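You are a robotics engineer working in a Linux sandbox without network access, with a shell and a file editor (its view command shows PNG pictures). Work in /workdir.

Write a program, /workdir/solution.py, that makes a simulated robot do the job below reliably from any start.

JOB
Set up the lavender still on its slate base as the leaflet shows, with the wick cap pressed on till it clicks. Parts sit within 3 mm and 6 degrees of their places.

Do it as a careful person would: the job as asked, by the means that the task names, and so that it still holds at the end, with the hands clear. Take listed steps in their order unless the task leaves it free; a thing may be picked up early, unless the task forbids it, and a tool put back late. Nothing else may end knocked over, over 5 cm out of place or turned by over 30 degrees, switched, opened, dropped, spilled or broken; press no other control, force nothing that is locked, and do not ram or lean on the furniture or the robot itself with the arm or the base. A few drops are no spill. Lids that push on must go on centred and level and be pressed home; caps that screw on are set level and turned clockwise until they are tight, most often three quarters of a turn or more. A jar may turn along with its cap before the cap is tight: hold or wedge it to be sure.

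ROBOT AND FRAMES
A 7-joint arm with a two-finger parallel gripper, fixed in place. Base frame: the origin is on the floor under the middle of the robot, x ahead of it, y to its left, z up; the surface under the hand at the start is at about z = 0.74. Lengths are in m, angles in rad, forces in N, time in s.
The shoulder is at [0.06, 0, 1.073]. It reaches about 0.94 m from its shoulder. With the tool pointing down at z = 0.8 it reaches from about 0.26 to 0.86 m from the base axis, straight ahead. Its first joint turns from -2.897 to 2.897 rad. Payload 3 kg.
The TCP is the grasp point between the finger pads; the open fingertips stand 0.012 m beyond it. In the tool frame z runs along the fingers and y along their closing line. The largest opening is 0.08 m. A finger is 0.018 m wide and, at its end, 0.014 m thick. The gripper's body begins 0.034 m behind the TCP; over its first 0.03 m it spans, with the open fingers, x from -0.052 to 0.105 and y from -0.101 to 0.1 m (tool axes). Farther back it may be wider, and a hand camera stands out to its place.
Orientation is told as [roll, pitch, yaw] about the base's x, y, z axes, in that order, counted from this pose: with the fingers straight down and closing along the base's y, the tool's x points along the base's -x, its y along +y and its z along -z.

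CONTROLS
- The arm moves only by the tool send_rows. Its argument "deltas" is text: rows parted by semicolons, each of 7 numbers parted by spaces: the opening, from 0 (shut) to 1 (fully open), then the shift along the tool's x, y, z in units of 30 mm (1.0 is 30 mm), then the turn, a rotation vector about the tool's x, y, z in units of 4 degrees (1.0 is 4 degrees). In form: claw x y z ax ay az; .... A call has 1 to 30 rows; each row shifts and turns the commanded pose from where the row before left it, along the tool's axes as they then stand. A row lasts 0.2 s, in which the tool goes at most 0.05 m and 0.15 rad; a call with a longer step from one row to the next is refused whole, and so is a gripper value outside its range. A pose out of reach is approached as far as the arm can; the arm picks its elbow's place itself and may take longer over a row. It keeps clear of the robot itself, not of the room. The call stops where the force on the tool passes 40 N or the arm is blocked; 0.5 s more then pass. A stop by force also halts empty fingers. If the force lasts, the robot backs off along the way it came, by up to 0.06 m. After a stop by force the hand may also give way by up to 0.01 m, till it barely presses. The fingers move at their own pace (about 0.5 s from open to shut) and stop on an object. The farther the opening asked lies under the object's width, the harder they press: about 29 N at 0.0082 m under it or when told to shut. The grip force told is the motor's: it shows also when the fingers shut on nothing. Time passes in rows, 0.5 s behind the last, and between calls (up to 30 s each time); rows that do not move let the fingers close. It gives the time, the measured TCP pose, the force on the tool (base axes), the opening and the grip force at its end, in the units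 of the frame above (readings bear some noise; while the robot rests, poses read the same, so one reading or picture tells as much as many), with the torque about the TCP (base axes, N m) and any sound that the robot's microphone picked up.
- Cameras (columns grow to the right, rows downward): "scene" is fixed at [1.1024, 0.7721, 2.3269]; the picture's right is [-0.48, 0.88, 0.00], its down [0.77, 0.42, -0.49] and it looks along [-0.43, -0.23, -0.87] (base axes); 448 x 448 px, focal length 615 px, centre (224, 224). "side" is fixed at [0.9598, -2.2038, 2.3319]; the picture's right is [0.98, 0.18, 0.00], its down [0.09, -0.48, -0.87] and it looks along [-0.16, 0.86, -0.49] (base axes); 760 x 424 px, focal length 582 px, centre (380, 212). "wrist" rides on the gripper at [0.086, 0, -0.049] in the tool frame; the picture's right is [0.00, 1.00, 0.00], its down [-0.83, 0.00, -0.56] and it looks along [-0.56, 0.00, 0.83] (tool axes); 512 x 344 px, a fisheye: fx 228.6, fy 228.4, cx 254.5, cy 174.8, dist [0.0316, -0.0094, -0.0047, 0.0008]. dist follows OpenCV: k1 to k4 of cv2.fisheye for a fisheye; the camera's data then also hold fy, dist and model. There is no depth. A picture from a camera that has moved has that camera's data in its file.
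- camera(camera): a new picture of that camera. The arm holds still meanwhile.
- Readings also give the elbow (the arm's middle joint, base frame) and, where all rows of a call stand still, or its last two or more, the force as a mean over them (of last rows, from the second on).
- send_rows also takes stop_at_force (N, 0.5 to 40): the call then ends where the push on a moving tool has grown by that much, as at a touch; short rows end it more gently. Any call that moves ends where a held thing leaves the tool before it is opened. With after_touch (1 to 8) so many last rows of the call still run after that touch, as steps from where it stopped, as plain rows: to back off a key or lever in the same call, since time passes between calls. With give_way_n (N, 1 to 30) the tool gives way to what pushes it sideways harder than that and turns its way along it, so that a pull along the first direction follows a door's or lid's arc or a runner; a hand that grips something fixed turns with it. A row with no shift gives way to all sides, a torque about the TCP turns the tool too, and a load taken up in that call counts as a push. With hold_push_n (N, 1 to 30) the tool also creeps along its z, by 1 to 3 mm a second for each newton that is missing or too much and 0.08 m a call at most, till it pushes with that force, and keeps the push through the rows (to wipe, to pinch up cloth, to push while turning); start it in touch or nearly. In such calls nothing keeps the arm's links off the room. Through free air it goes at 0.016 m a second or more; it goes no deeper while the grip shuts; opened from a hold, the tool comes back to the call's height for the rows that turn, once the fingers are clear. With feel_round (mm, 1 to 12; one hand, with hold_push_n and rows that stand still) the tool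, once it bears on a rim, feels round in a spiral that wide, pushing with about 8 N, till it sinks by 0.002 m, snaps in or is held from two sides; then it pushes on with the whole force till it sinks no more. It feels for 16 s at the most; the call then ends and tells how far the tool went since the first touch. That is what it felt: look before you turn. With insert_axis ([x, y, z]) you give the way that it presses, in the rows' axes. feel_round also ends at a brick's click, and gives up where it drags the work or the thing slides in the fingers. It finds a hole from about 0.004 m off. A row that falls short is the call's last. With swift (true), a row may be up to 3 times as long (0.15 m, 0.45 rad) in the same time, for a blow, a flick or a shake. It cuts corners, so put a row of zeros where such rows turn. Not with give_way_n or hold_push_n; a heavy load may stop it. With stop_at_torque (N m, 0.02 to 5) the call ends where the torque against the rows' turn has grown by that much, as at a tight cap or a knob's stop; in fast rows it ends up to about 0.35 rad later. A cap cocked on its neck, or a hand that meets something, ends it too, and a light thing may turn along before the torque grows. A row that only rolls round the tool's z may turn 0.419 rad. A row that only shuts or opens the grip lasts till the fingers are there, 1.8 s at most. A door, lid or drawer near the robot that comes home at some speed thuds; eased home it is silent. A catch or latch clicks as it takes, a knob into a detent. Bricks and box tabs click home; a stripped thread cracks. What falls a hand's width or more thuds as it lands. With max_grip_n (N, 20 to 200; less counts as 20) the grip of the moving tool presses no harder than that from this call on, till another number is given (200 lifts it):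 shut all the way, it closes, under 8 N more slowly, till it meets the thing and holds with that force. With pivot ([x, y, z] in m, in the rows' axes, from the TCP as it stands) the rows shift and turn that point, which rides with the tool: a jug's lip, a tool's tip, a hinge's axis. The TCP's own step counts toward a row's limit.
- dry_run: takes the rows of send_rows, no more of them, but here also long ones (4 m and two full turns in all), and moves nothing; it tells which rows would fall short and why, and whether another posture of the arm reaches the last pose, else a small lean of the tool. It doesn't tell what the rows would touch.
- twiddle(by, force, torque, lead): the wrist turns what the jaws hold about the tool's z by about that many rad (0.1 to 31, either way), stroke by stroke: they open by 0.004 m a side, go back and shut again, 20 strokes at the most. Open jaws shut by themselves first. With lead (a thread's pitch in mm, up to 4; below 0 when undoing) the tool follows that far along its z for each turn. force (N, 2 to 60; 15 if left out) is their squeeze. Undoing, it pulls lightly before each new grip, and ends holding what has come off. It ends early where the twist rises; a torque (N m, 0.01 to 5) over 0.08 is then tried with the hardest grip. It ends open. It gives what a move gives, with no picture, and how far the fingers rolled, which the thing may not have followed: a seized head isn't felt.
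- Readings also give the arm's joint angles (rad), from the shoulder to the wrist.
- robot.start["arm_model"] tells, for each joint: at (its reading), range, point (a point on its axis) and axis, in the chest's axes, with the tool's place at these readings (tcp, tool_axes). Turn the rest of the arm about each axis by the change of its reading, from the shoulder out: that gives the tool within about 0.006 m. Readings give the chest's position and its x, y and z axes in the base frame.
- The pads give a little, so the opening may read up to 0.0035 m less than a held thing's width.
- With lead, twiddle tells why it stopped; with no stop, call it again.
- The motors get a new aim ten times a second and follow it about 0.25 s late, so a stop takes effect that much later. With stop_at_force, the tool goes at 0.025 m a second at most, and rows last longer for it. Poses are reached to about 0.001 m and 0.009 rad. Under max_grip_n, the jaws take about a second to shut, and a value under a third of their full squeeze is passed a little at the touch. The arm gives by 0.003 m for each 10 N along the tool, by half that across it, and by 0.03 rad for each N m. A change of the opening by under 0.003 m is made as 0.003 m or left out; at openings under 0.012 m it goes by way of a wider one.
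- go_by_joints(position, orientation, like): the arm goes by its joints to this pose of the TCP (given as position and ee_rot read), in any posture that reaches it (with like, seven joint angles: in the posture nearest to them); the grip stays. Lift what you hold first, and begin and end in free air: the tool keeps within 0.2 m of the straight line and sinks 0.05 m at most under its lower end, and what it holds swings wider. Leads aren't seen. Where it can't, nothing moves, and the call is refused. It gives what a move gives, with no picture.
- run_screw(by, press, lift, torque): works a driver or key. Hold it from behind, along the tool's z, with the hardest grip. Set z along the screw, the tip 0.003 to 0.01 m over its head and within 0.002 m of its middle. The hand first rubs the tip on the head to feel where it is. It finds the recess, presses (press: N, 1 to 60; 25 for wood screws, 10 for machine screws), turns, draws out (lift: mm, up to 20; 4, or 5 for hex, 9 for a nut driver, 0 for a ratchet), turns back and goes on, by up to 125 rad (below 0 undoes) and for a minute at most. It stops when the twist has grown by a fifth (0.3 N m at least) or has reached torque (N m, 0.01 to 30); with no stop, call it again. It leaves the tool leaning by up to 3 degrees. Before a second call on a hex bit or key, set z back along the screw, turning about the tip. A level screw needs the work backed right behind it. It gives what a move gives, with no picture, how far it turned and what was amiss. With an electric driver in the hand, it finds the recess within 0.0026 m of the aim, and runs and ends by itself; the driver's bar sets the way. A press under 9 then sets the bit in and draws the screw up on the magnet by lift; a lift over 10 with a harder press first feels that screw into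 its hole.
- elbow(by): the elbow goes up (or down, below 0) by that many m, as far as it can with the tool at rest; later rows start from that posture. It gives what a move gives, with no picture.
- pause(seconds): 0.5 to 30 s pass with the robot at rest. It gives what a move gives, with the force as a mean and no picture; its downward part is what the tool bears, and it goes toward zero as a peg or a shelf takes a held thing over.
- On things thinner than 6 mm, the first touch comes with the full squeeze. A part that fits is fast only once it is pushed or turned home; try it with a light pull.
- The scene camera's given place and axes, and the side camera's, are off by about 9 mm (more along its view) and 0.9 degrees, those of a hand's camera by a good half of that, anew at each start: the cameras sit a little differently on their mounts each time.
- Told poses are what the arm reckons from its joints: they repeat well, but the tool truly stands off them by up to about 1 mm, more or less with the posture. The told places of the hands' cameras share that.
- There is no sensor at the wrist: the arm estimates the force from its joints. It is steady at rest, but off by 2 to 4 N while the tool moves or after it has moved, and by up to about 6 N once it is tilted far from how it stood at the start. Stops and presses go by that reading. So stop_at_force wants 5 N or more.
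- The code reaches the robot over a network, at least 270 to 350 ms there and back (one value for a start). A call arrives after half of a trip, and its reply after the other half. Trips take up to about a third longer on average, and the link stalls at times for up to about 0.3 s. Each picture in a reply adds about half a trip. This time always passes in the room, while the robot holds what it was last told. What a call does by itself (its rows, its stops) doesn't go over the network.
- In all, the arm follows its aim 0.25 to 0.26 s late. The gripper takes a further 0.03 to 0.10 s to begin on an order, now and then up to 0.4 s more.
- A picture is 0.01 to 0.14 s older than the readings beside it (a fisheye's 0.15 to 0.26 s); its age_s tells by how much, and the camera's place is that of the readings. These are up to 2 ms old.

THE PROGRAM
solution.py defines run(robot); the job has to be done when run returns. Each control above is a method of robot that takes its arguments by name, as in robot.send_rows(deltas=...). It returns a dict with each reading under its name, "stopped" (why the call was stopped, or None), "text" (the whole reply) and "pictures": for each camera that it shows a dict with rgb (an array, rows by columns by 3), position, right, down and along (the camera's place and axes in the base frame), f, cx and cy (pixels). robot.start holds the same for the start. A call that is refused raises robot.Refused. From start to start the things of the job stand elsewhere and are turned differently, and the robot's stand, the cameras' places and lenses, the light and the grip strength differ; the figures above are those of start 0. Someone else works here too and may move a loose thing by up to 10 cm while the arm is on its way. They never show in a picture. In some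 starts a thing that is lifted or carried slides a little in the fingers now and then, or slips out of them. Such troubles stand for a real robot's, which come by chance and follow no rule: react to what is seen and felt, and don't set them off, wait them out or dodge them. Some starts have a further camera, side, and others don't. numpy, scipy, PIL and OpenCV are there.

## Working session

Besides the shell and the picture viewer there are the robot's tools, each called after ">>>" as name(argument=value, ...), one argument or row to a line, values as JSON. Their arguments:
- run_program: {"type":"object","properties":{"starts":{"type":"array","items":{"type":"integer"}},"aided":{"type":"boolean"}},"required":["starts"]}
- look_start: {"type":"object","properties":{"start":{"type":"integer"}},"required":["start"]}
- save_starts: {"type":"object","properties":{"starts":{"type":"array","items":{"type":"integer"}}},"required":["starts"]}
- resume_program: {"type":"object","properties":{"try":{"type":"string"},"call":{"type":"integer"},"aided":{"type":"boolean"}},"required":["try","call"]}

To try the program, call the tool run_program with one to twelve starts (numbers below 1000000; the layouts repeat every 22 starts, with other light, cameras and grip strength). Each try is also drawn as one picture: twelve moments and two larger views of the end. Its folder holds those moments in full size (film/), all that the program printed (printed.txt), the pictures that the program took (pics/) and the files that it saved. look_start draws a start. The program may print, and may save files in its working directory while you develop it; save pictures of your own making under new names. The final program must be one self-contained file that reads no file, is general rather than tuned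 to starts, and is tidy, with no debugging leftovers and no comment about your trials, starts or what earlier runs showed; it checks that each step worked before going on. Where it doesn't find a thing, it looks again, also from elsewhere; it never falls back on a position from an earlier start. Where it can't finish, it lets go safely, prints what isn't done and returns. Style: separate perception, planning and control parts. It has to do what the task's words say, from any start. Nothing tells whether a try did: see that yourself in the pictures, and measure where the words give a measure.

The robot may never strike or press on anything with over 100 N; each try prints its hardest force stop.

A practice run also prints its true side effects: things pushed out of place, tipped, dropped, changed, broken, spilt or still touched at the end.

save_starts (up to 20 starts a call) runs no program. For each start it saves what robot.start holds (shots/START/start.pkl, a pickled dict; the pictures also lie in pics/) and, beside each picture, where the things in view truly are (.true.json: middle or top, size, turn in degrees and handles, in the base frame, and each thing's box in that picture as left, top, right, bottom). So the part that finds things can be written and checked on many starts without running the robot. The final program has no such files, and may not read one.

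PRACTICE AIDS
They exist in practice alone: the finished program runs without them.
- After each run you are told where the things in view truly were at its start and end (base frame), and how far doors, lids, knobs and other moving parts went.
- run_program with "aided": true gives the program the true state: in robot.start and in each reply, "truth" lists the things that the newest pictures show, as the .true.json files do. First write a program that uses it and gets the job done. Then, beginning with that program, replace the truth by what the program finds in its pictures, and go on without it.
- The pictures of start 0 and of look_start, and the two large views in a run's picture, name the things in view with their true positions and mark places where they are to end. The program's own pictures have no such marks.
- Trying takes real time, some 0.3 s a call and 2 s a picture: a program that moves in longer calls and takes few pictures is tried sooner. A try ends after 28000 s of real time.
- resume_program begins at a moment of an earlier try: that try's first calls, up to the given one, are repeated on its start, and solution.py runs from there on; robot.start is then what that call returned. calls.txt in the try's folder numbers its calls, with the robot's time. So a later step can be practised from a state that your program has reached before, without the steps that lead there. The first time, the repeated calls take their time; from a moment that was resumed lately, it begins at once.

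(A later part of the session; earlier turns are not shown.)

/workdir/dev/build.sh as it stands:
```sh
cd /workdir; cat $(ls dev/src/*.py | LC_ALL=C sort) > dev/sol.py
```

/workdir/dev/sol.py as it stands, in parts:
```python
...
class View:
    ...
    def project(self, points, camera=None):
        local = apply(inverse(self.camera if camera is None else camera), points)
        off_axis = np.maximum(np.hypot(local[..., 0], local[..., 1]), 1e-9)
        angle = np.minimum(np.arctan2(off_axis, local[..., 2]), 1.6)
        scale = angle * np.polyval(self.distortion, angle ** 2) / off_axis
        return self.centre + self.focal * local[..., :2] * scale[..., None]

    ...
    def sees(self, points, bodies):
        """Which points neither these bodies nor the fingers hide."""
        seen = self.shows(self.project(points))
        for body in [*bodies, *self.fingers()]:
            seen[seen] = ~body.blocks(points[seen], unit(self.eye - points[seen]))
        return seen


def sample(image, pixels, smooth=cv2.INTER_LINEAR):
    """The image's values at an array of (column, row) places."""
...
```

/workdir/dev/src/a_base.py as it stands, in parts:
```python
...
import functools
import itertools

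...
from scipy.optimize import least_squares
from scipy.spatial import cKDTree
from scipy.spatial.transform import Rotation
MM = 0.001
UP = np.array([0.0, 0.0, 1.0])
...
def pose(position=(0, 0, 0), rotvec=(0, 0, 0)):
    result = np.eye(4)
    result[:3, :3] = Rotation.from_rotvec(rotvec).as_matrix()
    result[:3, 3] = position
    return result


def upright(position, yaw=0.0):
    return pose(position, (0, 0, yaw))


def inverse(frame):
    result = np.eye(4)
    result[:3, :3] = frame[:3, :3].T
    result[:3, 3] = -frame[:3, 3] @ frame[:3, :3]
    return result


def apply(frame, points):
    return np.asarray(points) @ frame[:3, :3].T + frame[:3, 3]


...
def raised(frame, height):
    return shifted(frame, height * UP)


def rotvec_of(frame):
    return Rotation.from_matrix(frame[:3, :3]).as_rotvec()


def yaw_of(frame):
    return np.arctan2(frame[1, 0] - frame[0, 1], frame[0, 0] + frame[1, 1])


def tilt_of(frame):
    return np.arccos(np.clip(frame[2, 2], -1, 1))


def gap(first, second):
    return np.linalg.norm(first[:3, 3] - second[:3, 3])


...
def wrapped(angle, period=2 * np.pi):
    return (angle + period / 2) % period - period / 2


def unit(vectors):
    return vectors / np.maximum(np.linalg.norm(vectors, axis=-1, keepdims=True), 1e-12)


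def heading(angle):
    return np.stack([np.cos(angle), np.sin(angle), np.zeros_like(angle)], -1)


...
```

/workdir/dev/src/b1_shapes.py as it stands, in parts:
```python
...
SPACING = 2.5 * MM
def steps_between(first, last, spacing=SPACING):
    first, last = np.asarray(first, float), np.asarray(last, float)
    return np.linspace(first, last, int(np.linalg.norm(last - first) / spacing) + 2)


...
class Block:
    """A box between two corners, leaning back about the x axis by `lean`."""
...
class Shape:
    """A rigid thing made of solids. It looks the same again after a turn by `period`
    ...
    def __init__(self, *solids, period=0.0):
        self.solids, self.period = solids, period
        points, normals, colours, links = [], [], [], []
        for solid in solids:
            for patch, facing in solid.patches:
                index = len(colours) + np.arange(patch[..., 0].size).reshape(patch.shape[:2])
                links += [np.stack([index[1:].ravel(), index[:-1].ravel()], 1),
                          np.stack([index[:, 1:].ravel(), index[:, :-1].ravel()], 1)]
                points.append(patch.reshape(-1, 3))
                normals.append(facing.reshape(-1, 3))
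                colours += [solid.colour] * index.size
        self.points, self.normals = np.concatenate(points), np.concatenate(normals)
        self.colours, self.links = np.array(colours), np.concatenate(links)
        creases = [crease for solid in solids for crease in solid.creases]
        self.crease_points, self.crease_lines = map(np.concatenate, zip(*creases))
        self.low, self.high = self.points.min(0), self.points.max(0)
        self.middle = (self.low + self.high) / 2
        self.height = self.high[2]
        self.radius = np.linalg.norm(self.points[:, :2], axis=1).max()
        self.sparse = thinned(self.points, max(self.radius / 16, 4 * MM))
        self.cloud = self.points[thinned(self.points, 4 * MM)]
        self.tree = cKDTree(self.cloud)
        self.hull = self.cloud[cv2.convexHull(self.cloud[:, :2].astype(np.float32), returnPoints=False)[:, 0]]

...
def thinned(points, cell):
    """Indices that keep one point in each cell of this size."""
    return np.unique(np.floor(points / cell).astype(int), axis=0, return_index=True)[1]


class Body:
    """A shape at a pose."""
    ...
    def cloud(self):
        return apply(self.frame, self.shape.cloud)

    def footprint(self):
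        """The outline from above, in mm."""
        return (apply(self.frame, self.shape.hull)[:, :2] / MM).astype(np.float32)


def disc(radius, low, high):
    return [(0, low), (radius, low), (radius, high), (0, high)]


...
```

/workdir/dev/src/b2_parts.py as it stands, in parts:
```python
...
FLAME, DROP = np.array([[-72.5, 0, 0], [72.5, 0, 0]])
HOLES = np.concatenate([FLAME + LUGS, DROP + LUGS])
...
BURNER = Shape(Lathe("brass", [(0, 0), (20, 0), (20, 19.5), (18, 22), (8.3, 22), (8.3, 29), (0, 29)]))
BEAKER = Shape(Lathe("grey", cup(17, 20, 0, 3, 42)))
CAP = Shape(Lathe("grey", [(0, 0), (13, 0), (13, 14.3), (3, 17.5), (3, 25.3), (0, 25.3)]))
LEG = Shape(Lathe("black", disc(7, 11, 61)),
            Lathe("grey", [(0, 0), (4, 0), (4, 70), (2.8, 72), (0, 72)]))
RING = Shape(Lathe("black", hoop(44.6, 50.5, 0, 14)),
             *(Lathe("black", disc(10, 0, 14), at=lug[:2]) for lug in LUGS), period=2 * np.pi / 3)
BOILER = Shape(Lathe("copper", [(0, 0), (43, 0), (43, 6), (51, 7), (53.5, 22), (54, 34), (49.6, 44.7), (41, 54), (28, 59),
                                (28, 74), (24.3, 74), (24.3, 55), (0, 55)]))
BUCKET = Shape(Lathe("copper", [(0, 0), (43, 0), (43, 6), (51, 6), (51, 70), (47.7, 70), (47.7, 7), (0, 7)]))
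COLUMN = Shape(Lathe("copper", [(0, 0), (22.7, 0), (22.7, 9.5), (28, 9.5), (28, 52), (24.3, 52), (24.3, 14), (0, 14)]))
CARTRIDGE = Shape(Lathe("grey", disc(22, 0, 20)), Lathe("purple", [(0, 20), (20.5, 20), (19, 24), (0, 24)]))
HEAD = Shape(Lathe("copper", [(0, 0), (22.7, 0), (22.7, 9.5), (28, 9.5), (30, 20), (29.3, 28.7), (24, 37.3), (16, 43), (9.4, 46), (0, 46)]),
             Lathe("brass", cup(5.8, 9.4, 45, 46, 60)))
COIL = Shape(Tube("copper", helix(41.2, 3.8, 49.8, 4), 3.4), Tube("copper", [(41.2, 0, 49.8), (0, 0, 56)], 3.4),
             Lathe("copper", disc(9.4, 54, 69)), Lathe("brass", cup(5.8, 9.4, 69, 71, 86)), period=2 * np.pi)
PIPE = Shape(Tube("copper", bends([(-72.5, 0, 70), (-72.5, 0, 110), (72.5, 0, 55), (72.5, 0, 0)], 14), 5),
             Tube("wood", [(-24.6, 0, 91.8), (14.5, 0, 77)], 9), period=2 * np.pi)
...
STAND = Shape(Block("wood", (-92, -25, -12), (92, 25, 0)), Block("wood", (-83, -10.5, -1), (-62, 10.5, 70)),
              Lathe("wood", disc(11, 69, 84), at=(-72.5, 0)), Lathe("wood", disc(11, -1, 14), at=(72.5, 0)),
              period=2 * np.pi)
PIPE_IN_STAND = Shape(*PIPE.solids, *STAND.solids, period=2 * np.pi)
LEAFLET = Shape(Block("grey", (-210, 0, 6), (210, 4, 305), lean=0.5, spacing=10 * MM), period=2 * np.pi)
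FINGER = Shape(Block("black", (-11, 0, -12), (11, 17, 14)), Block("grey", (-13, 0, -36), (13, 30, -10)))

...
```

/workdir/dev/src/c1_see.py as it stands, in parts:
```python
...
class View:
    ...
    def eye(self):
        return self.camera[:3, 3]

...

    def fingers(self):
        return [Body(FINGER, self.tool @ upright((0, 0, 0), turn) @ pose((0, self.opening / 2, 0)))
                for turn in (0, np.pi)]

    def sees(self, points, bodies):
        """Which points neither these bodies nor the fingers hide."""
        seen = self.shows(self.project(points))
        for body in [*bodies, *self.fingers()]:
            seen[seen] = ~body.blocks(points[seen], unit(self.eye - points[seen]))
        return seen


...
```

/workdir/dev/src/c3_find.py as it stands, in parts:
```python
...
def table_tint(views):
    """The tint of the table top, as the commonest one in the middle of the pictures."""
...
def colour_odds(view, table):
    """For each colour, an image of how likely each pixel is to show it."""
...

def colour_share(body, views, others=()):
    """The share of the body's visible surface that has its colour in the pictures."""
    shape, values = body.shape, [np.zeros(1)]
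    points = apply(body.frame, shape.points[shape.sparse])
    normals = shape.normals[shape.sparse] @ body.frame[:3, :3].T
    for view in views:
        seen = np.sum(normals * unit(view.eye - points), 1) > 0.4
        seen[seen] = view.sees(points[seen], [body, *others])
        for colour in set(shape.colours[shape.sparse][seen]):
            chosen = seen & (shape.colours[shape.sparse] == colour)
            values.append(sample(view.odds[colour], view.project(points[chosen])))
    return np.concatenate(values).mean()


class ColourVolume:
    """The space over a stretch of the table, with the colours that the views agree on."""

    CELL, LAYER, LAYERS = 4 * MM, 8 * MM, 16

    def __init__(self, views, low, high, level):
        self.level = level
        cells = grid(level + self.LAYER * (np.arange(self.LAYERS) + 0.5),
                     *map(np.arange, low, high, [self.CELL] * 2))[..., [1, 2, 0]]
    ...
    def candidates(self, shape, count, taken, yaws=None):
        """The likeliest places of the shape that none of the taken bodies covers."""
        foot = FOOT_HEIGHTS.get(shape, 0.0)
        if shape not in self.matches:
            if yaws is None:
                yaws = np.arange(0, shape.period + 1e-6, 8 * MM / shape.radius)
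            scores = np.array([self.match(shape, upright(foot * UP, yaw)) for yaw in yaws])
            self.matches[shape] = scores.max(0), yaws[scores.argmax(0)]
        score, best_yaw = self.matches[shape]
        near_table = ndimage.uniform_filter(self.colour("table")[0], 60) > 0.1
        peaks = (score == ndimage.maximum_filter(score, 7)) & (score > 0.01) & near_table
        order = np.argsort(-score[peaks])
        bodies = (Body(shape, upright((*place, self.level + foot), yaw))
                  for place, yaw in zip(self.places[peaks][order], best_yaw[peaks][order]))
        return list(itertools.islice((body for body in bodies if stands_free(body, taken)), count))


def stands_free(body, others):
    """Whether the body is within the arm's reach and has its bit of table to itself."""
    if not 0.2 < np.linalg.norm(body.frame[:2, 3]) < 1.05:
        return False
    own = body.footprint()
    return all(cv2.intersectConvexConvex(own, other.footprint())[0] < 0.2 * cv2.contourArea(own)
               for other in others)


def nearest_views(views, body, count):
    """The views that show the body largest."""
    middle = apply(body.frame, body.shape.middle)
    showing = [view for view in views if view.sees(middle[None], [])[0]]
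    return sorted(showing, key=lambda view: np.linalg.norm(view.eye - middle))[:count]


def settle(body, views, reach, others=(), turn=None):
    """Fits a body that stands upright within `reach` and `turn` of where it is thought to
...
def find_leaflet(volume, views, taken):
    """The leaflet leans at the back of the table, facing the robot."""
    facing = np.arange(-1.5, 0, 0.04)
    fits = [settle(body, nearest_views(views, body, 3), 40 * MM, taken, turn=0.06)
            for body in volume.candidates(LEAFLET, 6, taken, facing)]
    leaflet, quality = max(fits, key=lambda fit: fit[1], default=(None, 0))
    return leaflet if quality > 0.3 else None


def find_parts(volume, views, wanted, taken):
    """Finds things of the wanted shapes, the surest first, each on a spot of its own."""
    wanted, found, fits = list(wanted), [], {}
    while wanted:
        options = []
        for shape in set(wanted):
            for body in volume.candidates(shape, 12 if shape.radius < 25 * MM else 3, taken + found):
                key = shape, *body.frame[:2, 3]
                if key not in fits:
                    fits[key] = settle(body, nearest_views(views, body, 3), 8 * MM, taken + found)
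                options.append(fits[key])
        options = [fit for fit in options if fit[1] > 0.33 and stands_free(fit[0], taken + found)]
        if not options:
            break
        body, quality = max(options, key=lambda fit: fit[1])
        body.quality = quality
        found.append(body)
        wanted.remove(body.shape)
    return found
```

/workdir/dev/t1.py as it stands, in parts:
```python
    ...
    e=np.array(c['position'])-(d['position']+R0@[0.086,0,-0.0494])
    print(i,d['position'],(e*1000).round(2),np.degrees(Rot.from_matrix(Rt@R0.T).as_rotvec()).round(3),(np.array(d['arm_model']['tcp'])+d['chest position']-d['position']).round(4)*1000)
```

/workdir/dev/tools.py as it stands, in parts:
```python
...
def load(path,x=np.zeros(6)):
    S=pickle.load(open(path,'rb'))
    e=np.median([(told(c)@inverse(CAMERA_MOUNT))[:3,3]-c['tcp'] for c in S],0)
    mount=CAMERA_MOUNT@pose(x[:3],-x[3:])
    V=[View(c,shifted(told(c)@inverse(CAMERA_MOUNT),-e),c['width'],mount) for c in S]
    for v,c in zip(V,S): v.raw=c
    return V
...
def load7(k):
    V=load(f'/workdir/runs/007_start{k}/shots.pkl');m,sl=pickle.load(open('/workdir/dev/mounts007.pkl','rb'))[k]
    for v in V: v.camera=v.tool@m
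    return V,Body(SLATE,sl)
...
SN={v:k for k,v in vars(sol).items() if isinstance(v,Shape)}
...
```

```bash
cd /workdir; python - <<'E'
p='dev/src/c3_find.py';s=open(p).read()
s=s.replace("volume.candidates(shape, 12 if shape.radius < 25 * MM else 3, taken + found)","volume.candidates(shape, 3 if shape.period else 12, taken + found)")
s=s.replace("fit[1] > 0.33 and","fit[1] > 0.4 and")
a=s.index('    fits = [settle(body, nearest_views(views, body, 3), 40 * MM');b=s.index('def find_parts')
s=s[:a]+'''    fits = [(body, 0) for body in volume.candidates(LEAFLET, 6, taken, facing)]
    for _ in range(2):
        fits = [settle(body, nearest_views(views, body, 3), 40 * MM, taken, turn=0.12)
                for body, _ in fits]
    leaflet, quality = max(fits, key=lambda fit: fit[1], default=(None, 0))
    return leaflet if quality > 0.3 else None


'''+s[b:]
s=s.replace("        body.quality = quality\n","        body.quality = quality  # DEV\n")
open(p,'w').write(s)
p='dev/src/b1_shapes.py';s=open(p).read()
s=s.replace("self.cloud = self.points[thinned(self.points, 4 * MM)]","self.cloud = self.points[thinned(self.points, SPACING)]")
open(p,'w').write(s)
p='dev/src/b2_parts.py';s=open(p).read()
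a=s.index('FINGER =');b=s.index('FOOT_HEIGHTS')
s=s[:a]+'''
# The hand, in the tool's frame; a finger's y counts from its pad.
FINGER = Shape(Block("black", (-10, 0, -10), (10, 15, 12), spacing=SPACING),
               Block("grey", (-11, 0, -22), (11, 22, -9)), Block("grey", (-12, 0, -36), (12, 29, -21)))
PALM = Shape(Block("grey", (-32, -103, -105), (32, 103, -34), spacing=7 * MM),
             Block("grey", (-54, -18, -90), (-20, 18, -34), spacing=7 * MM),
             Block("grey", (70, -18, -75), (107, 18, -34), spacing=7 * MM),
             Block("grey", (20, -18, -120), (95, 18, -70), spacing=7 * MM))
'''+s[b:]
open(p,'w').write(s)
p='dev/src/c1_see.py';s=open(p).read()
s=s.replace("""    def fingers(self):
        return [Body(FINGER, self.tool @ upright((0, 0, 0), turn) @ pose((0, self.opening / 2, 0)))
                for turn in (0, np.pi)]

""","").replace("*self.fingers()","*fingers(self.tool, self.opening)")
open(p,'w').write(s)
p='dev/src/b2_parts.py';s=open(p).read()
s+='''
def fingers(tool, opening):
    return [Body(FINGER, tool @ upright((0, 0, 0), turn) @ pose((0, opening / 2, 0)))
            for turn in (0, np.pi)]

'''
open(p,'w').write(s)
E
cat > dev/src/d1_plan.py <<'E'

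# ======================================================================================
# Planning
# ======================================================================================

DOWN = np.diag([-1.0, 1.0, -1.0, 1.0])


class Arm:
    """The arm's kinematics, with the elbow kept up."""

    def __init__(self, start):
        model = start["arm_model"]
        chest = np.array(start["chest position"])
        self.rest, self.limits = np.array(model["at"]), np.array(model["range"])
        self.points, self.axes = np.array(model["point"]) + chest, unit(np.array(model["axis"]))
        self.tool = pose(np.array(model["tcp"]) + chest,
                         Rotation.from_matrix(np.array(model["tool_axes"]).T).as_rotvec())
        self.shoulder = self.points[0] * [1, 1, 0]

    def forward(self, angles):
        """For rows of joint angles: the tool's pose, and each joint's point and axis."""
        frames = np.tile(np.eye(4), (len(angles), 1, 1))
        points, axes = [], []
        for point, axis, change in zip(self.points, self.axes, (angles - self.rest).T):
            points.append(frames[:, :3, :3] @ point + frames[:, :3, 3])
            axes.append(frames[:, :3, :3] @ axis)
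            turn = np.tile(np.eye(4), (len(angles), 1, 1))
            turn[:, :3, :3] = Rotation.from_rotvec(change[:, None] * axis).as_matrix()
            turn[:, :3, 3] = point - turn[:, :3, :3] @ point
            frames = frames @ turn
        return frames @ self.tool, np.stack(points, 1), np.stack(axes, 1)

    def solve(self, tools):
        """For each pose of the tool: how awkward it is (infinite: out of reach), and the
        joints' points."""
        tools = np.array(tools)
        polar = np.array([self.polar(tool) for tool in tools])
        angles = np.tile([0, 0.4, 0, 1.9, 0, 0.9, 0.0], (len(tools), 1))
        angles[:, 0], angles[:, 6] = polar[:, 0], -polar[:, 3]
        for _ in range(20):
            reached, points, axes = self.forward(angles)
            turns = Rotation.from_matrix(tools[:, :3, :3] @ reached[:, :3, :3].swapaxes(1, 2))
            errors = np.c_[tools[:, :3, 3] - reached[:, :3, 3], 0.3 * turns.as_rotvec()]
            rates = np.concatenate([np.cross(axes, reached[:, None, :3, 3] - points), 0.3 * axes], 2)
            rates[:, 2] = 0
            steps = np.linalg.solve(rates @ rates.swapaxes(1, 2) + 2e-4 * np.eye(7),
                                    rates @ errors[..., None])[..., 0]
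            angles += steps / np.maximum(np.abs(steps).max(1, keepdims=True) / 0.3, 1)
        low, high = self.limits.T + [[0.3], [-0.3]]
        low[3], low[5] = 0.7, 0.3
        slack = np.minimum(angles - low, high - angles)
        awkward = (np.maximum(1 - slack / 0.4, 0) ** 2).sum(1)
        feasible = (slack.min(1) > 0) & (np.linalg.norm(errors, axis=1) < MM)
        return np.where(feasible, awkward, np.inf), points

    def polar(self, tool):
        """A pose as azimuth and distance from the shoulder, height, twist of the wrist and
        two angles of lean. Between two poses the wrist can follow these straight."""
        x, y, height = tool[:3, 3] - self.shoulder
        azimuth, yaw = np.arctan2(y, x), yaw_of(tool @ DOWN)
        middle = -self.limits[6].mean()
        lean = rotvec_of(upright((0, 0, 0), -yaw) @ tool @ DOWN)
        return np.array([azimuth, np.hypot(x, y), height, middle + wrapped(yaw - azimuth - middle),
                         *lean[:2]])

    def tool_at(self, azimuth, distance, height, twist=0.0, roll=0.0, pitch=0.0):
        position = self.shoulder + distance * heading(azimuth) + height * UP
        return upright(position, azimuth + twist) @ pose(rotvec=(roll, pitch, 0)) @ DOWN


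class Planner:
    """Finds grasps and routes that keep the hand, the arm and the load off the bodies."""

    FAR = 30 * MM
    LINK_RADIUS = 62 * MM

    def __init__(self, arm, level, bodies):
        self.arm, self.level = arm, level
        clouds = [body.cloud() for body in bodies] + [np.zeros((1, 3))]
        self.obstacles = cKDTree(np.concatenate(clouds))

    def clearance(self, points, within=FAR):
        nearest = self.obstacles.query(points, distance_upper_bound=within)[0].min()
        return min(nearest, points[:, 2].min() - self.level, within)

    def arm_clearance(self, tool, joints):
        flange = apply(tool, (0, 0, -0.13))
        links = np.concatenate([steps_between(*ends, 20 * MM) for ends in
                                itertools.pairwise([*joints[3:], flange])])
        return self.clearance(links, self.LINK_RADIUS + self.FAR) - self.LINK_RADIUS

    def stance_costs(self, tools, opening, hover):
        """What it costs to come down to each of these poses from `hover` above it."""
        awkward, joints = self.arm.solve(tools)
        costs = np.maximum(awkward, self.arm.solve([raised(tool, hover) for tool in tools])[0])
        tips = finger_cloud(opening)
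        for index in np.flatnonzero(np.isfinite(costs)):
            tool = tools[index]
            gaps = np.array([self.clearance(apply(tool, tips), 10 * MM),
                             self.clearance(apply(tool, PALM.cloud)),
                             self.arm_clearance(tool, joints[index])])
            least, ample = np.array([[2.4, 5, 5], [8, 20, 30]]) * MM
            tightness = np.maximum((ample - gaps) / (ample - least), 0)
            costs[index] += np.inf if tightness.max() > 1 else (tightness ** 2) @ [0.7, 1.5, 1.0]
        return costs

    def grasp(self, body, target, grips):
        """The best way to take the body and set it at the target: the grip, the body turned
        to suit it, and the target turned to suit it. None if there is no way."""
        period = body.shape.period or np.radians(12)
        turns = [upright((0, 0, 0), angle) for angle in np.arange(0, 2 * np.pi - 1e-6, period)]
        best, least = None, np.inf
        for grip in sorted(grips, key=lambda grip: grip.cost):
            if grip.cost >= least:
                break
            takes, sets = ([frame @ turn @ grip.tool for turn in turns] for frame in (body.frame, target))
            costs = self.stance_costs(takes, grip.opening, LOOK_HEIGHT)[:, None] + grip.cost
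            if costs.min() >= least:
                continue
            costs = costs + self.stance_costs(sets, grip.release, LOOK_HEIGHT)
            twists = [np.array([self.arm.polar(tool)[3] for tool in tools]) for tools in (takes, sets)]
            costs += 0.05 * np.abs(twists[0][:, None] - twists[1]) + 0.02 * np.abs(twists[1])
            take, set_ = np.unravel_index(costs.argmin(), costs.shape)
            if costs.min() < least:
                best, least = (grip, turns[take], turns[set_]), costs.min()
        return best

    def route(self, start, goal, opening, load=None):
        """Poses from start to goal: up, across and down, as low as is safe. `load` is a
        body in the tool's frame. None if there is no such route."""
        points = [PALM.cloud, finger_cloud(opening)] + ([load.cloud()] if load else [])
        points = np.concatenate(points)
        points = points[thinned(points, 7 * MM)]
        first, last = self.arm.polar(start), self.arm.polar(goal)
        heights = max(first[2], last[2]) + np.arange(0, 0.33, 0.03)
        options = sorted(itertools.product(heights, (0, 0.04, 0.08, 0.14, 0.22)), key=sum)
        for height, drawn_in in [(0, 0), *options]:
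            corners = np.array([first, first, last, last])
            corners[1:3, 2] = np.maximum(corners[1:3, 2], height)
            corners[1:3, 1] = np.minimum(corners[1:3, 1], corners[:, 1].max() - drawn_in)
            path = self.paced(corners)
            if self.is_clear(path, points):
                return path
        return None

    def paced(self, corners):
        """The poses along these polar corners, a row's step apart, slow at the ends."""
        scales = np.array([corners[:, 1].max(), 1, 1, 0.36, 0.36, 0.36])
        reach = np.r_[0, np.cumsum(np.linalg.norm(np.diff(corners, axis=0) * scales, axis=1) + 1e-9)]
        marks = [0.0]
        while marks[-1] < reach[-1]:
            marks.append(marks[-1] + min(36 * MM, 10 * MM + 0.6 * marks[-1],
                                         5 * MM + 0.4 * (reach[-1] - marks[-1])))
        marks = np.array(marks[1:]) * reach[-1] / marks[-1]
        return [self.arm.tool_at(*place) for place in
                np.stack([np.interp(marks, reach, column) for column in corners.T], 1)]

    def is_clear(self, path, points):
        for tool in path:
            needed = min(25 * MM, 4 * MM + 0.3 * min(gap(tool, path[0]), gap(tool, path[-1])))
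            if self.clearance(apply(tool, points), needed) < needed:
                return False
        awkward, joints = self.arm.solve(path)
        return (np.isfinite(awkward[2:-2]).all()
                and all(self.arm_clearance(*both) > 5 * MM for both in zip(path, joints)))


def finger_cloud(opening):
    return np.concatenate([finger.cloud() for finger in fingers(np.eye(4), opening)])


LOOK_HEIGHT = 60 * MM

E
cat > dev/src/d2_parts.py <<'E'

@dataclass
class Grip:
    """The tool's pose in a part's frame, with the part's width there."""

    tool: np.ndarray
    width: float
    cost: float = 0.0

    @property
    def opening(self):
        return self.width + 14 * MM

    @property
    def release(self):
        return self.width + 10 * MM


def grips(at, width, yaws=(0,), pitches=(0, 8, 16, 24, 32, 40), cost=0.0):
    """Grips at a point (mm), from above or leaning about the closing line. A leaning hand
    takes hold higher, so that the fingertips reach no lower."""
    found = []
    for yaw, pitch in itertools.product(np.radians(yaws), {*pitches, *(-p for p in pitches)}):
        pitch = np.radians(pitch)
        dip = 12 * (np.cos(pitch) - 1) + 10 * abs(np.sin(pitch))
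        tool = upright((np.array(at) + dip * UP) * MM, yaw) @ pose(rotvec=(0, pitch, 0)) @ DOWN
        found.append(Grip(tool, width * MM, cost + 2.5 * abs(pitch)))
    return found


def wall_grips(radius, height, width, angles):
    return [grip for angle in angles
            for grip in grips(radius * heading(np.radians(angle)) + height * UP, width,
                              (angle + 90, angle - 90), cost=abs(angle - angles[0]) / 60)]


def pipe_grips():
    """Grips on the slanting stretch of the pipe, rolled round it and leaning along it."""
    along = unit(np.array([145, 0, -55.0]))
    found = []
    for offset, width in ((0, 18), (-36, 10), (40, 10), (58, 10)):
        at = (np.array([-5, 0, 84.4]) + offset * along) * MM
        for roll, pitch, yaw in itertools.product(np.radians(range(-48, 49, 12)),
                                                  np.radians(range(-48, 49, 12)), (0, np.pi)):
            tool = pose(at, roll * along) @ pose(rotvec=(0, pitch, 0)) @ upright((0, 0, 0), yaw) @ DOWN
            found.append(Grip(tool, width * MM, abs(offset) / 50 + 2 * np.hypot(1.5 * roll, pitch)))
    return found


@dataclass
class Step:
    """One part of the still: its place in the slate's frame, how deep it sinks in there,
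    and the earlier steps whose parts it rests on."""

    name: str
    shape: Shape
    place: np.ndarray
    depth: float
    grips: list
    supports: tuple = ()


def leaflet_steps():
    def step(name, shape, spot, height, depth, ways, *supports):
        return Step(name, shape, pose((spot + height * UP) * MM), depth * MM, ways, supports)

    legs = [f"leg {number}" for number in range(1, 7)]
    ring_grips = wall_grips(47.2, 15.5, 7, (30, 10, 50))
    return [
        step("burner", BURNER, FLAME, 18, 4, grips((0, 0, 20), 40)),
        step("beaker", BEAKER, DROP, 18, 4, grips((0, 0, 32), 40)),
        step("wick cap", CAP, FLAME, 40, 7, grips((0, 0, 15.5), 26), "burner"),
        *(step(leg, LEG, hole, 7, 11, grips((0, 0, 57), 14)) for leg, hole in zip(legs, HOLES)),
        step("flame ring", RING, FLAME, 68, 11, ring_grips, *legs[:3]),
        step("drop ring", RING, DROP, 68, 11, ring_grips, *legs[3:]),
        step("boiler", BOILER, FLAME, 76, 6, grips((0, 0, 73.5), 56), "flame ring"),
        step("bucket", BUCKET, DROP, 76, 6, wall_grips(48.9, 62, 4, (0,)), "drop ring"),
        step("column", COLUMN, FLAME, 140.5, 9.5, grips((0, 0, 42), 56), "boiler"),
        step("coil", COIL, DROP, 83, 63, grips((0, 0, 77), 19, range(0, 360, 15)), "bucket"),
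        step("cartridge", CARTRIDGE, FLAME, 154.5, 38, grips((0, 0, 26), 44), "column"),
        step("head", HEAD, FLAME, 183, 9.5, grips((0, 0, 60), 19), "column"),
        step("pipe", PIPE, 0 * UP, 157, 14, pipe_grips(), "head", "coil"),
    ]

E
sed -i 's/^import itertools/import itertools\nfrom dataclasses import dataclass/' dev/src/a_base.py
sh dev/build.sh
cat > dev/g1.py <<'E'
from tools import *
import os
def scene7(k):
    fn=f'/tmp/scene{k}.pkl'
    if not os.path.exists(fn):
        V,sl=load7(k);V=V[:10];tt=table_tint(V)
        for v in V: v.odds=colour_odds(v,tt)
        vol=ColourVolume(V,(-0.2,-0.2),(1.0,1.0),sl.frame[2,3]);lf=find_leaflet(vol,V,[sl])
        W=[BURNER,BEAKER,CAP,*[LEG]*6,RING,RING,BOILER,BUCKET,COLUMN,CARTRIDGE,HEAD,COIL,PIPE_IN_STAND]
        F=find_parts(vol,V,W,[sl,lf]);print(k,len(F),min(b.quality for b in F))
        pickle.dump([(SN[b.shape],b.frame) for b in [sl,lf,*F]],open(fn,'wb'))
    return [Body(getattr(sol,n),f) for n,f in pickle.load(open(fn,'rb'))]
if __name__=='__main__':
  for k in map(int,sys.argv[1:]):
    B=scene7(k);sl=B[0];arm=Arm(pickle.load(open(f'shots/{k}/start.pkl','rb')))
    p=[b for b in B if b.shape is PIPE_IN_STAND][0];B.remove(p);B+=[Body(PIPE,p.frame),Body(STAND,p.frame)]
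    loose=B[2:];out=[];t0=time.time();cur=arm.tool_at(0.8,0.5,1.05)
    for st in leaflet_steps():
        b=[q for q in loose if q.shape is st.shape][0];loose.remove(b);B.remove(b)
        pl=Planner(arm,sl.frame[2,3],B);tg=sl.frame@st.place
        g=pl.grasp(b,raised(tg,0.026) if st.name=='cartridge' else tg,st.grips)
        if g is None: out.append(st.name+':NONE')
        else:
            a=b.frame@g[1]@g[0].tool;c=tg@g[2]@g[0].tool
            r1=Planner(arm,sl.frame[2,3],B+[b]).route(cur,raised(a,0.06),g[0].opening);r2=pl.route(raised(a,0.06),raised(c,st.depth+0.03),g[0].width,Body(st.shape,inverse(g[0].tool)));cur=raised(c,0.07)
            out.append(f'{st.name[:4]}:t{np.degrees(tilt_of(a@DOWN)):.0f},{np.degrees(arm.polar(a)[3]):.0f},{np.degrees(arm.polar(c)[3]):.0f}/{r1 and len(r1)}/{r2 and len(r2)}')
        B.append(Body(st.shape,tg))
    print(k,' '.join(out),f'{time.time()-t0:.0f}s',flush=True)
E
(python dev/g1.py 0 1 2 3 4 > /tmp/a.txt 2>&1 &  python dev/g1.py 5 6 7 8 9 > /tmp/b.txt 2>&1; wait); cat /tmp/a.txt /tmp/b.txt
```

```text
0 18 0.646757724477726
0 burn:t24,76,79/19/10 beak:t8,-2,-3/19/11 wick:t8,152,139/33/10 leg :t0,10,8/28/14 leg :t8,7,3/15/16 leg :t8,13,-1/11/15 leg :t8,10,9/13/22 leg :t8,14,-31/17/19 leg :t8,17,49/16/18 flam:t0,-75,-44/33/15 drop:t8,134,37/36/23 boil:t0,-0,-5/12/15 buck:t0,86,87/26/17 colu:t8,1,7/23/14 coil:t0,120,-42/27/36 cart:t40,146,115/41/15 head:t0,-2,-5/31/24 pipe:t43,68,84/25/20 12s
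1 18 0.6185506398979447
1 burn:t8,-6,-0/17/13 beak:t0,-2,3/9/11 wick:t16,53,36/17/11 leg :t8,20,8/14/15 leg :t8,42,29/15/20 leg :t8,22,22/15/14 leg :t0,-20,-25/18/13 leg :t8,26,54/17/21 leg :t8,-0,2/17/13 flam:t0,85,-17/25/31 drop:t0,-61,-25/23/21 boil:t8,-3,-0/18/12 buck:t0,-79,-76/24/30 colu:t16,5,-0/25/13 coil:t0,13,-6/18/24 cart:t40,57,48/23/14 head:t24,6,-0/21/19 pipe:t36,-131,43/30/40 11s
2 18 0.6530794887968988
2 burn:t16,32,7/14/17 beak:t8,5,7/10/13 wick cap:NONE leg :t8,10,7/12/14 leg :t8,7,-2/15/20 leg :t8,3,4/18/18 leg :t8,8,6/16/12 leg :t8,4,-61/13/22 leg :t8,12,16/22/15 flam:t0,57,27/17/21 drop:t0,107,80/21/14 boil:t0,-5,-5/21/11 buck:t0,66,63/23/30 colu:t8,-4,-5/24/15 coil:t0,22,34/16/26 cart:t40,109,91/23/15 head:t8,5,7/25/22 pipe:t22,208,72/41/32 16s
3 18 0.5221175304545075
3 burn:t0,19,14/15/11 beak:t0,6,4/8/9 wick cap:NONE leg :t8,11,3/12/11 leg :t8,8,-2/11/8 leg :t8,13,29/10/12 leg :t8,9,4/11/18 leg :t8,-31,-36/17/15 leg :t8,40,44/20/17 flam:t0,-59,-49/28/11 drop:t0,69,32/27/24 boil:t0,7,2/9/14 buck:t0,54,49/25/18 colu:t8,27,26/13/13 coil:t0,-5,43/22/22 cart:t40,-106,-106/35/17 head:t8,-4,2/30/21 pipe:t11,70,76/19/18 10s
4 18 0.6305233647863538
4 burn:t0,-11,-9/18/13 beak:t0,10,5/10/9 wick cap:NONE leg :t0,9,4/13/10 leg :t8,-23,-25/11/7 leg :t8,30,7/15/16 leg :t0,-6,-7/12/19 leg :t8,-21,-22/16/18 leg :t8,10,58/14/21 flam:t0,-62,-36/30/12 drop:t0,72,45/26/25 boil:t0,9,3/11/14 buck:t0,-42,-40/20/16 colu:t8,-0,3/17/17 coil:t0,91,-34/25/31 cart:t40,-132,-93/27/17 head:t0,-0,3/24/17 pipe:t43,66,88/25/21 15s
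5 18 0.6362284490998676
5 burn:t8,26,2/13/10 beak:t24,176,110/35/17 wick cap:NONE leg :t0,30,27/23/14 leg :t0,17,11/15/16 leg :t0,36,29/11/12 leg :t0,8,2/13/21 leg :t0,-59,-62/19/14 leg :t0,33,29/23/17 flam:t0,54,73/18/12 drop:t16,113,107/17/21 boil:t16,-7,-46/25/17 buck:t0,36,35/26/17 colu:t0,2,2/14/13 coil:t0,127,-49/29/39 cart:t40,-106,-106/21/17 head:t0,43,38/36/17 pipe:t34,57,79/17/19 15s
6 18 0.5563767520241255
6 burn:t8,15,3/13/12 beak:t8,-53,-56/15/11 wick:t32,103,75/33/13 leg :t0,5,4/19/17 leg :t0,11,11/11/8 leg :t0,-7,-6/10/14 leg :t8,31,28/14/19 leg :t0,-46,-48/22/18 leg :t0,32,32/20/16 flam:t0,3,19/17/11 drop:t0,10,-36/19/24 boil:t0,9,3/14/15 buck:t0,81,82/25/17 colu:t0,-0,3/22/12 coil:t0,80,43/24/19 cart:t40,-61,-69/28/17 head:t8,2,3/26/20 pipe:NONE 14s
7 18 0.6481991509069455
7 burn:t16,-1,-7/11/8 beak:t16,-7,-4/9/10 wick:t8,13,17/13/10 leg :t8,-1,-6/13/17 leg :t8,173,168/36/12 leg :t8,2,-3/34/16 leg :t8,-4,-4/10/18 leg :t8,2,-20/16/16 leg :t8,29,49/16/20 flam:t0,56,-46/24/26 drop:t0,-3,36/13/18 boil:t0,1,5/11/15 buck:t0,91,86/23/14 colu:t8,2,5/23/17 coil:t0,114,-43/29/37 cart:t40,-107,-103/21/15 head:t0,33,29/30/15 pipe:t0,99,84/19/18 10s
8 18 0.530428174793588
8 burn:t16,20,15/15/12 beak:t16,-0,-60/10/20 wick:t16,-4,3/16/9 leg :t8,6,10/15/13 leg :t8,-0,-6/15/19 leg :t0,-9,-8/16/17 leg :t8,-15,-52/15/17 leg :t8,15,27/21/18 leg :t8,6,145/18/36 flam:t0,89,-48/26/35 drop:t0,4,-50/17/20 boil:t0,8,3/20/12 buck:t0,-69,-56/23/31 colu:t24,-16,-9/23/15 coil:t0,-11,-18/17/21 cart:t40,-73,-57/24/14 head:t16,-2,3/18/17 pipe:t17,34,196/18/37 12s
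9 18 0.6432476431936307
9 burn:t8,36,2/15/14 beak:t0,-48,-46/13/11 wick cap:NONE leg :t0,4,3/17/11 leg :t0,11,10/13/13 leg :t0,14,17/9/13 leg :t0,-1,2/13/20 leg :t0,-47,-50/18/15 leg :t0,33,29/22/19 flam:t0,-46,18/23/18 drop:t24,165,85/30/20 boil:t0,-0,2/20/14 buck:t0,5,-0/21/17 colu:t8,6,2/12/13 coil:t8,-14,26/15/16 cartridge:NONE head:t8,-3,2/13/18 pipe:NONE 14s
```

```bash
cd /workdir; cat > dev/g2.py <<'E'
from g1 import *
for k in (2,3,5):
    B=scene7(k);sl=B[0];arm=Arm(pickle.load(open(f'shots/{k}/start.pkl','rb')))
    b=[q for q in B if q.shape is CAP][0];B.remove(b);pl=Planner(arm,sl.frame[2,3],B);g=grips((0,0,15.5),26,pitches=(0,))[0]
    T=[b.frame@upright((0,0,0),a)@g.tool for a in np.radians(np.arange(0,360,24))]
    aw,J=arm.solve(T);print(k,b.frame[:3,3],aw)
    print(np.array([[pl.clearance(apply(t,finger_cloud(g.opening))),pl.clearance(apply(t,PALM.cloud)),pl.arm_clearance(t,j)] for t,j in zip(T,J)]).T*1000)
    T=[sl.frame@pose((-0.0725,0,0.04))@upright((0,0,0),a)@g.tool for a in np.radians(np.arange(0,360,24))]
    aw,J=arm.solve(T);print(aw)
    print(np.array([[pl.clearance(apply(t,finger_cloud(g.release))),pl.clearance(apply(t,PALM.cloud)),pl.arm_clearance(t,j)] for t,j in zip(T,J)]).T*1000)
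E
python dev/g2.py
```

```text
2 [0.96 0.25 0.74] [inf inf inf inf inf inf inf inf inf inf inf inf inf inf inf]
[[ 1.2   1.25  0.74  1.15  1.76  2.11  2.56  1.28  1.15  1.24  1.18  1.13  1.44  3.5   1.45]
 [ 0.97  0.72  0.59  0.66  0.74  1.54  0.94  0.89  0.34  0.51  0.83  1.03  0.77  0.66  1.65]
 [-8.94 -8.94 -8.94 -8.94 -8.94 -8.94 -8.94 -8.94 -8.94 -8.94 -8.94 -8.94 -8.94 -8.94 -8.94]]
[0.   0.   0.   0.   0.62  inf  inf 0.93 0.   0.   0.   0.   0.   0.   0.  ]
[[21.5  21.5  21.5  21.5  21.51 21.51 21.5  21.5  21.51 21.51 21.5  21.5  21.51 21.51 21.5 ]
 [30.   30.   30.   30.   30.   30.   30.   30.   30.   30.   30.   30.   30.   30.   30.  ]
 [30.   30.   30.   30.   30.   30.   30.   30.   30.   30.   30.   30.   30.   30.   30.  ]]
3 [0.46 0.52 0.74] [0.07 0.07 0.07 0.07 0.07 0.07 0.07 0.07 0.07 0.07 0.73  inf  inf 0.96 0.07]
[[ 0.28  0.3   0.55  0.4   0.42  0.55  0.66  0.31  0.57  0.5   0.44  0.28  0.83  1.05  0.2 ]
 [ 7.51  7.52  7.51  7.55  7.57  7.51  7.51  7.5   7.5   8.44  7.5   7.54  8.19  7.51  7.52]
 [27.19 27.19 27.18 27.17 27.15 27.14 27.14 27.14 27.14 27.15 27.16 27.17 27.19 27.19 27.2 ]]
[ inf 0.15 0.13 0.13 0.13 0.13 0.13 0.13 0.13 0.13 0.13 0.13 0.46  inf  inf]
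[[21.5  21.5  21.5  21.5  21.51 21.51 21.5  21.5  21.51 21.51 21.5  21.5  21.51 21.51 21.5 ]
 [30.   30.   30.   30.   30.   30.   30.   30.   30.   30.   30.   30.   30.   30.   30.  ]
 [30.   30.   30.   30.   30.   30.   30.   30.   30.   30.   30.   30.   30.   30.   30.  ]]
5 [0.6  0.54 0.74] [0.06 0.06 0.06 0.07 0.07 0.07 0.07 0.07 0.07 0.07  inf  inf  inf 0.47 0.06]
[[ 0.28  0.49  0.34  0.36  0.21  0.94  0.59  0.51  0.21  0.56  0.57  1.02  0.59  0.63  0.96]
 [10.78  9.21 27.5  27.5  27.5  27.5  27.5   8.54  9.26 23.51 27.5   7.92  9.95 27.5  11.21]
 [30.   30.   30.   30.   30.   30.   30.   30.   30.   30.   30.   30.   30.   30.   30.  ]]
[ inf 0.01 0.   0.   0.   0.   0.   0.   0.   0.   0.   0.   0.35  inf  inf]
[[21.5  21.5  21.5  21.5  21.51 21.51 21.5  21.5  21.51 21.51 21.5  21.5  21.51 21.51 21.5 ]
 [30.   30.   30.   30.   30.   30.   30.   30.   30.   30.   30.   30.   30.   30.   30.  ]
 [30.   30.   30.   30.   30.   30.   30.   30.   30.   30.   30.   30.   30.   30.   30.  ]]
```

```bash
cd /workdir; python - <<'E'
p='dev/src/c3_find.py';s=open(p).read()
a=s.index('    own = body.footprint()');b=s.index('def nearest_views')
s=s[:a]+'''    inner = apply(body.frame, 0.6 * body.shape.hull)
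    return not any(other.covers(inner).any() for other in others)


'''+s[b:]
a=s.index('def colour_share');b=s.index('class ColourVolume')
s=s[:a]+'''def colour_share(body, views, others=()):
    """How far the body has its own colours in the pictures, and the table round it not."""
    shape, inside, outside = body.shape, [np.zeros(1)], [np.zeros(1)]
    points, colours = apply(body.frame, shape.points[shape.sparse]), shape.colours[shape.sparse]
    normals = shape.normals[shape.sparse] @ body.frame[:3, :3].T
    round_it = apply(body.frame, shape.hull * [1, 1, 0] + 8 * MM * unit(shape.hull * [1, 1, 0]))
    for view in views:
        seen = np.sum(normals * unit(view.eye - points), 1) > 0.4
        seen[seen] = view.sees(points[seen], [body, *others])
        for colour in set(colours[seen]):
            inside.append(sample(view.odds[colour], view.project(points[seen & (colours == colour)])))
        outside.append(sample(view.odds[shape.solids[0].colour],
                              view.project(round_it[view.sees(round_it, [body])])))
    return np.concatenate(inside).mean() * (1 - np.concatenate(outside).mean())


'''+s[b:]
open(p,'w').write(s)
p='dev/src/b1_shapes.py';s=open(p).read()
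a=s.index('    def footprint');b=s.index('def disc')
s=s[:a]+'''    def covers(self, points):
        """Which points lie within the body's outline as seen from above."""
        return self.shape.footprint.find_simplex(apply(inverse(self.frame), points)[:, :2]) >= 0


'''+s[b:]
a=s.index('        self.hull =');b=s.index('\n',a)
s=s[:a]+'''        self.hull = self.points[ConvexHull(self.points[:, :2]).vertices]
        self.footprint = Delaunay(self.hull[:, :2])'''+s[b:]
open(p,'w').write(s)
p='dev/src/a_base.py';s=open(p).read()
s=s.replace("import cKDTree","import ConvexHull, Delaunay, cKDTree");open(p,'w').write(s)
p='dev/src/d2_parts.py';s=open(p).read()
s=s.replace("cost + 2.5 * abs(pitch)","cost + 7 * abs(pitch)").replace("2 * np.hypot(1.5 * roll, pitch)","4 * np.hypot(1.5 * roll, pitch)");open(p,'w').write(s)
p='dev/src/d1_plan.py';s=open(p).read()
s=s.replace("""        slack = np.minimum(angles - low, high - angles)
""","""        slack = np.minimum(angles - low, high - angles) * [1, 1, 1, 1, 1, 2, 1]
""");open(p,'w').write(s)
E
sh dev/build.sh; rm /tmp/scene*.pkl; sed -i 's/raised(tg,0.026)/raised(tg,0.0275)/; s/print(k,len(F),min(b.quality for b in F))/print(k,len(F),[(SN[b.shape],round(float(b.quality),2)) for b in F[-3:]],[b.frame[:2,3] for b in F if b.shape is CAP])/' dev/g1.py
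(python dev/g1.py 0 1 2 3 4 > /tmp/a.txt 2>&1 &  python dev/g1.py 5 6 7 8 9 > /tmp/b.txt 2>&1; wait); cat /tmp/a.txt /tmp/b.txt | sed 's/leg :t0[^ ]* //g'
```

```text
0 18 [('LEG', 0.74), ('BUCKET', 0.67), ('COIL', 0.64)] [array([0.21, 0.58])]
0 burn:t8,-20,7/12/12 beak:t8,-2,-3/8/11 wick:t0,116,103/27/10 flam:t0,-10,23/21/15 drop:t0,-27,-12/14/11 boil:t0,-0,-5/11/15 buck:t0,86,87/26/17 colu:t8,1,7/23/14 coil:t0,120,-42/27/36 cart:t40,146,115/41/15 head:t0,-2,-5/31/24 pipe:t34,65,82/24/20 8s
1 18 [('BUCKET', 0.63), ('LEG', 0.62), ('COIL', 0.62)] [array([0.26, 0.29])]
1 burn:t0,-6,-0/17/13 beak:t0,-2,3/9/11 wick:t16,53,36/17/11 flam:t0,85,-17/25/31 drop:t0,-61,-25/23/21 boil:t0,-3,-0/18/12 buck:t0,46,47/21/30 colu:t8,5,-0/20/13 coil:t0,13,-6/18/24 cart:t8,-3,-0/15/14 head:t16,6,-0/15/19 pipe:t36,-131,43/30/40 7s
2 18 [('LEG', 0.74), ('BUCKET', 0.67), ('COIL', 0.65)] [array([0.41, 0.36])]
2 burn:t16,32,7/14/17 beak:t0,-19,-17/12/13 wick:t8,26,31/14/9 flam:t0,57,27/17/21 drop:t0,46,15/14/13 boil:t0,-5,-5/15/11 buck:t0,-1,-3/17/28 colu:t8,-4,-5/19/15 coil:t0,22,34/16/26 cart:t0,1,7/15/14 head:t0,-7,-5/18/22 pipe:t22,208,72/49/32 12s
3 18 [('CAP', 0.62), ('RING', 0.6), ('COIL', 0.51)] [array([0.59, 0.5 ])]
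3 burn:t0,19,14/15/11 beak:t0,6,4/8/9 wick:t0,16,14/9/10 flam:t0,7,18/17/11 drop:t0,69,32/20/24 boil:t0,7,2/9/14 buck:t0,8,3/22/18 colu:t8,27,26/13/13 coil:t0,-5,43/22/22 cart:t0,2,2/17/17 head:t8,-4,2/18/21 pipe:t11,70,76/19/18 5s
4 18 [('BUCKET', 0.68), ('LEG', 0.66), ('COIL', 0.63)] [array([0.29, 0.36])]
4 burn:t0,-11,-9/18/13 beak:t0,10,5/10/9 wick:t8,3,27/11/10 flam:t0,-62,-36/28/12 drop:t0,7,-23/18/23 boil:t0,9,3/12/14 buck:t0,2,4/20/15 colu:t8,-0,3/12/17 coil:t0,91,-34/25/31 cart:t8,0,-9/15/13 head:t0,-0,3/14/17 pipe:t43,66,88/25/21 11s
5 18 [('LEG', 0.72), ('BUCKET', 0.69), ('COIL', 0.61)] [array([0.34, 0.39])]
5 burn:t0,26,26/13/8 beak:t24,176,122/31/15 wick:t8,-6,14/28/11 flam:t16,113,95/28/17 drop:t0,54,86/14/17 boil:t16,5,2/20/15 buck:t0,0,-0/22/17 colu:t0,2,2/11/13 coil:t0,127,-49/29/39 cart:t0,2,2/18/17 head:t0,43,38/19/17 pipe:t34,57,79/17/19 11s
6 18 [('COLUMN', 0.71), ('BUCKET', 0.65), ('COIL', 0.53)] [array([0.32, 0.34])]
6 burn:t8,15,3/13/12 beak:t0,79,76/18/11 wick:t24,103,99/13/11 flam:t0,-44,19/27/22 drop:t0,-62,-36/20/16 boil:t0,9,3/14/15 buck:t0,13,14/21/17 colu:t0,-0,3/12/12 coil:t0,80,43/24/19 cart:t8,-1,-21/14/18 head:t0,2,3/20/20 pipe:NONE 11s
7 18 [('LEG', 0.74), ('COIL', 0.67), ('BUCKET', 0.65)] [array([0.2, 0.4])]
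7 burn:t8,-1,5/11/8 beak:t8,5,8/9/10 wick:t8,13,17/13/10 flam:t0,56,76/25/18 drop:t0,-3,36/19/18 boil:t0,1,5/11/15 buck:t0,58,53/20/13 colu:t8,-10,-7/19/17 coil:t0,114,-43/30/37 cart:t24,61,53/27/15 head:t0,33,29/16/15 pipe:t0,99,84/19/18 6s
8 18 [('COLUMN', 0.59), ('RING', 0.58), ('COIL', 0.52)] [array([0.27, 0.42])]
8 burn:t8,20,3/14/12 beak:t8,-0,-0/10/15 wick:t8,-4,3/12/9 flam:t0,89,74/30/23 drop:t0,4,-50/19/20 boil:t0,8,3/20/12 buck:t0,10,10/20/29 colu:t16,-16,-9/20/15 coil:t0,-11,-18/16/21 cart:t8,-1,3/17/13 head:t8,-2,3/14/17 pipe:t17,34,196/17/37 7s
9 18 [('COLUMN', 0.67), ('LEG', 0.66), ('COIL', 0.63)] [array([0.31, 0.48])]
9 burn:t0,0,2/13/11 beak:t0,-48,-46/13/11 wick:t8,33,14/19/9 flam:t0,-46,18/23/18 drop:t16,145,64/26/20 boil:t0,-0,2/17/14 buck:t0,5,-0/21/17 colu:t0,6,2/12/13 coil:t0,1,41/14/16 cartridge:NONE head:t0,-3,2/14/18 pipe:NONE 11s
```

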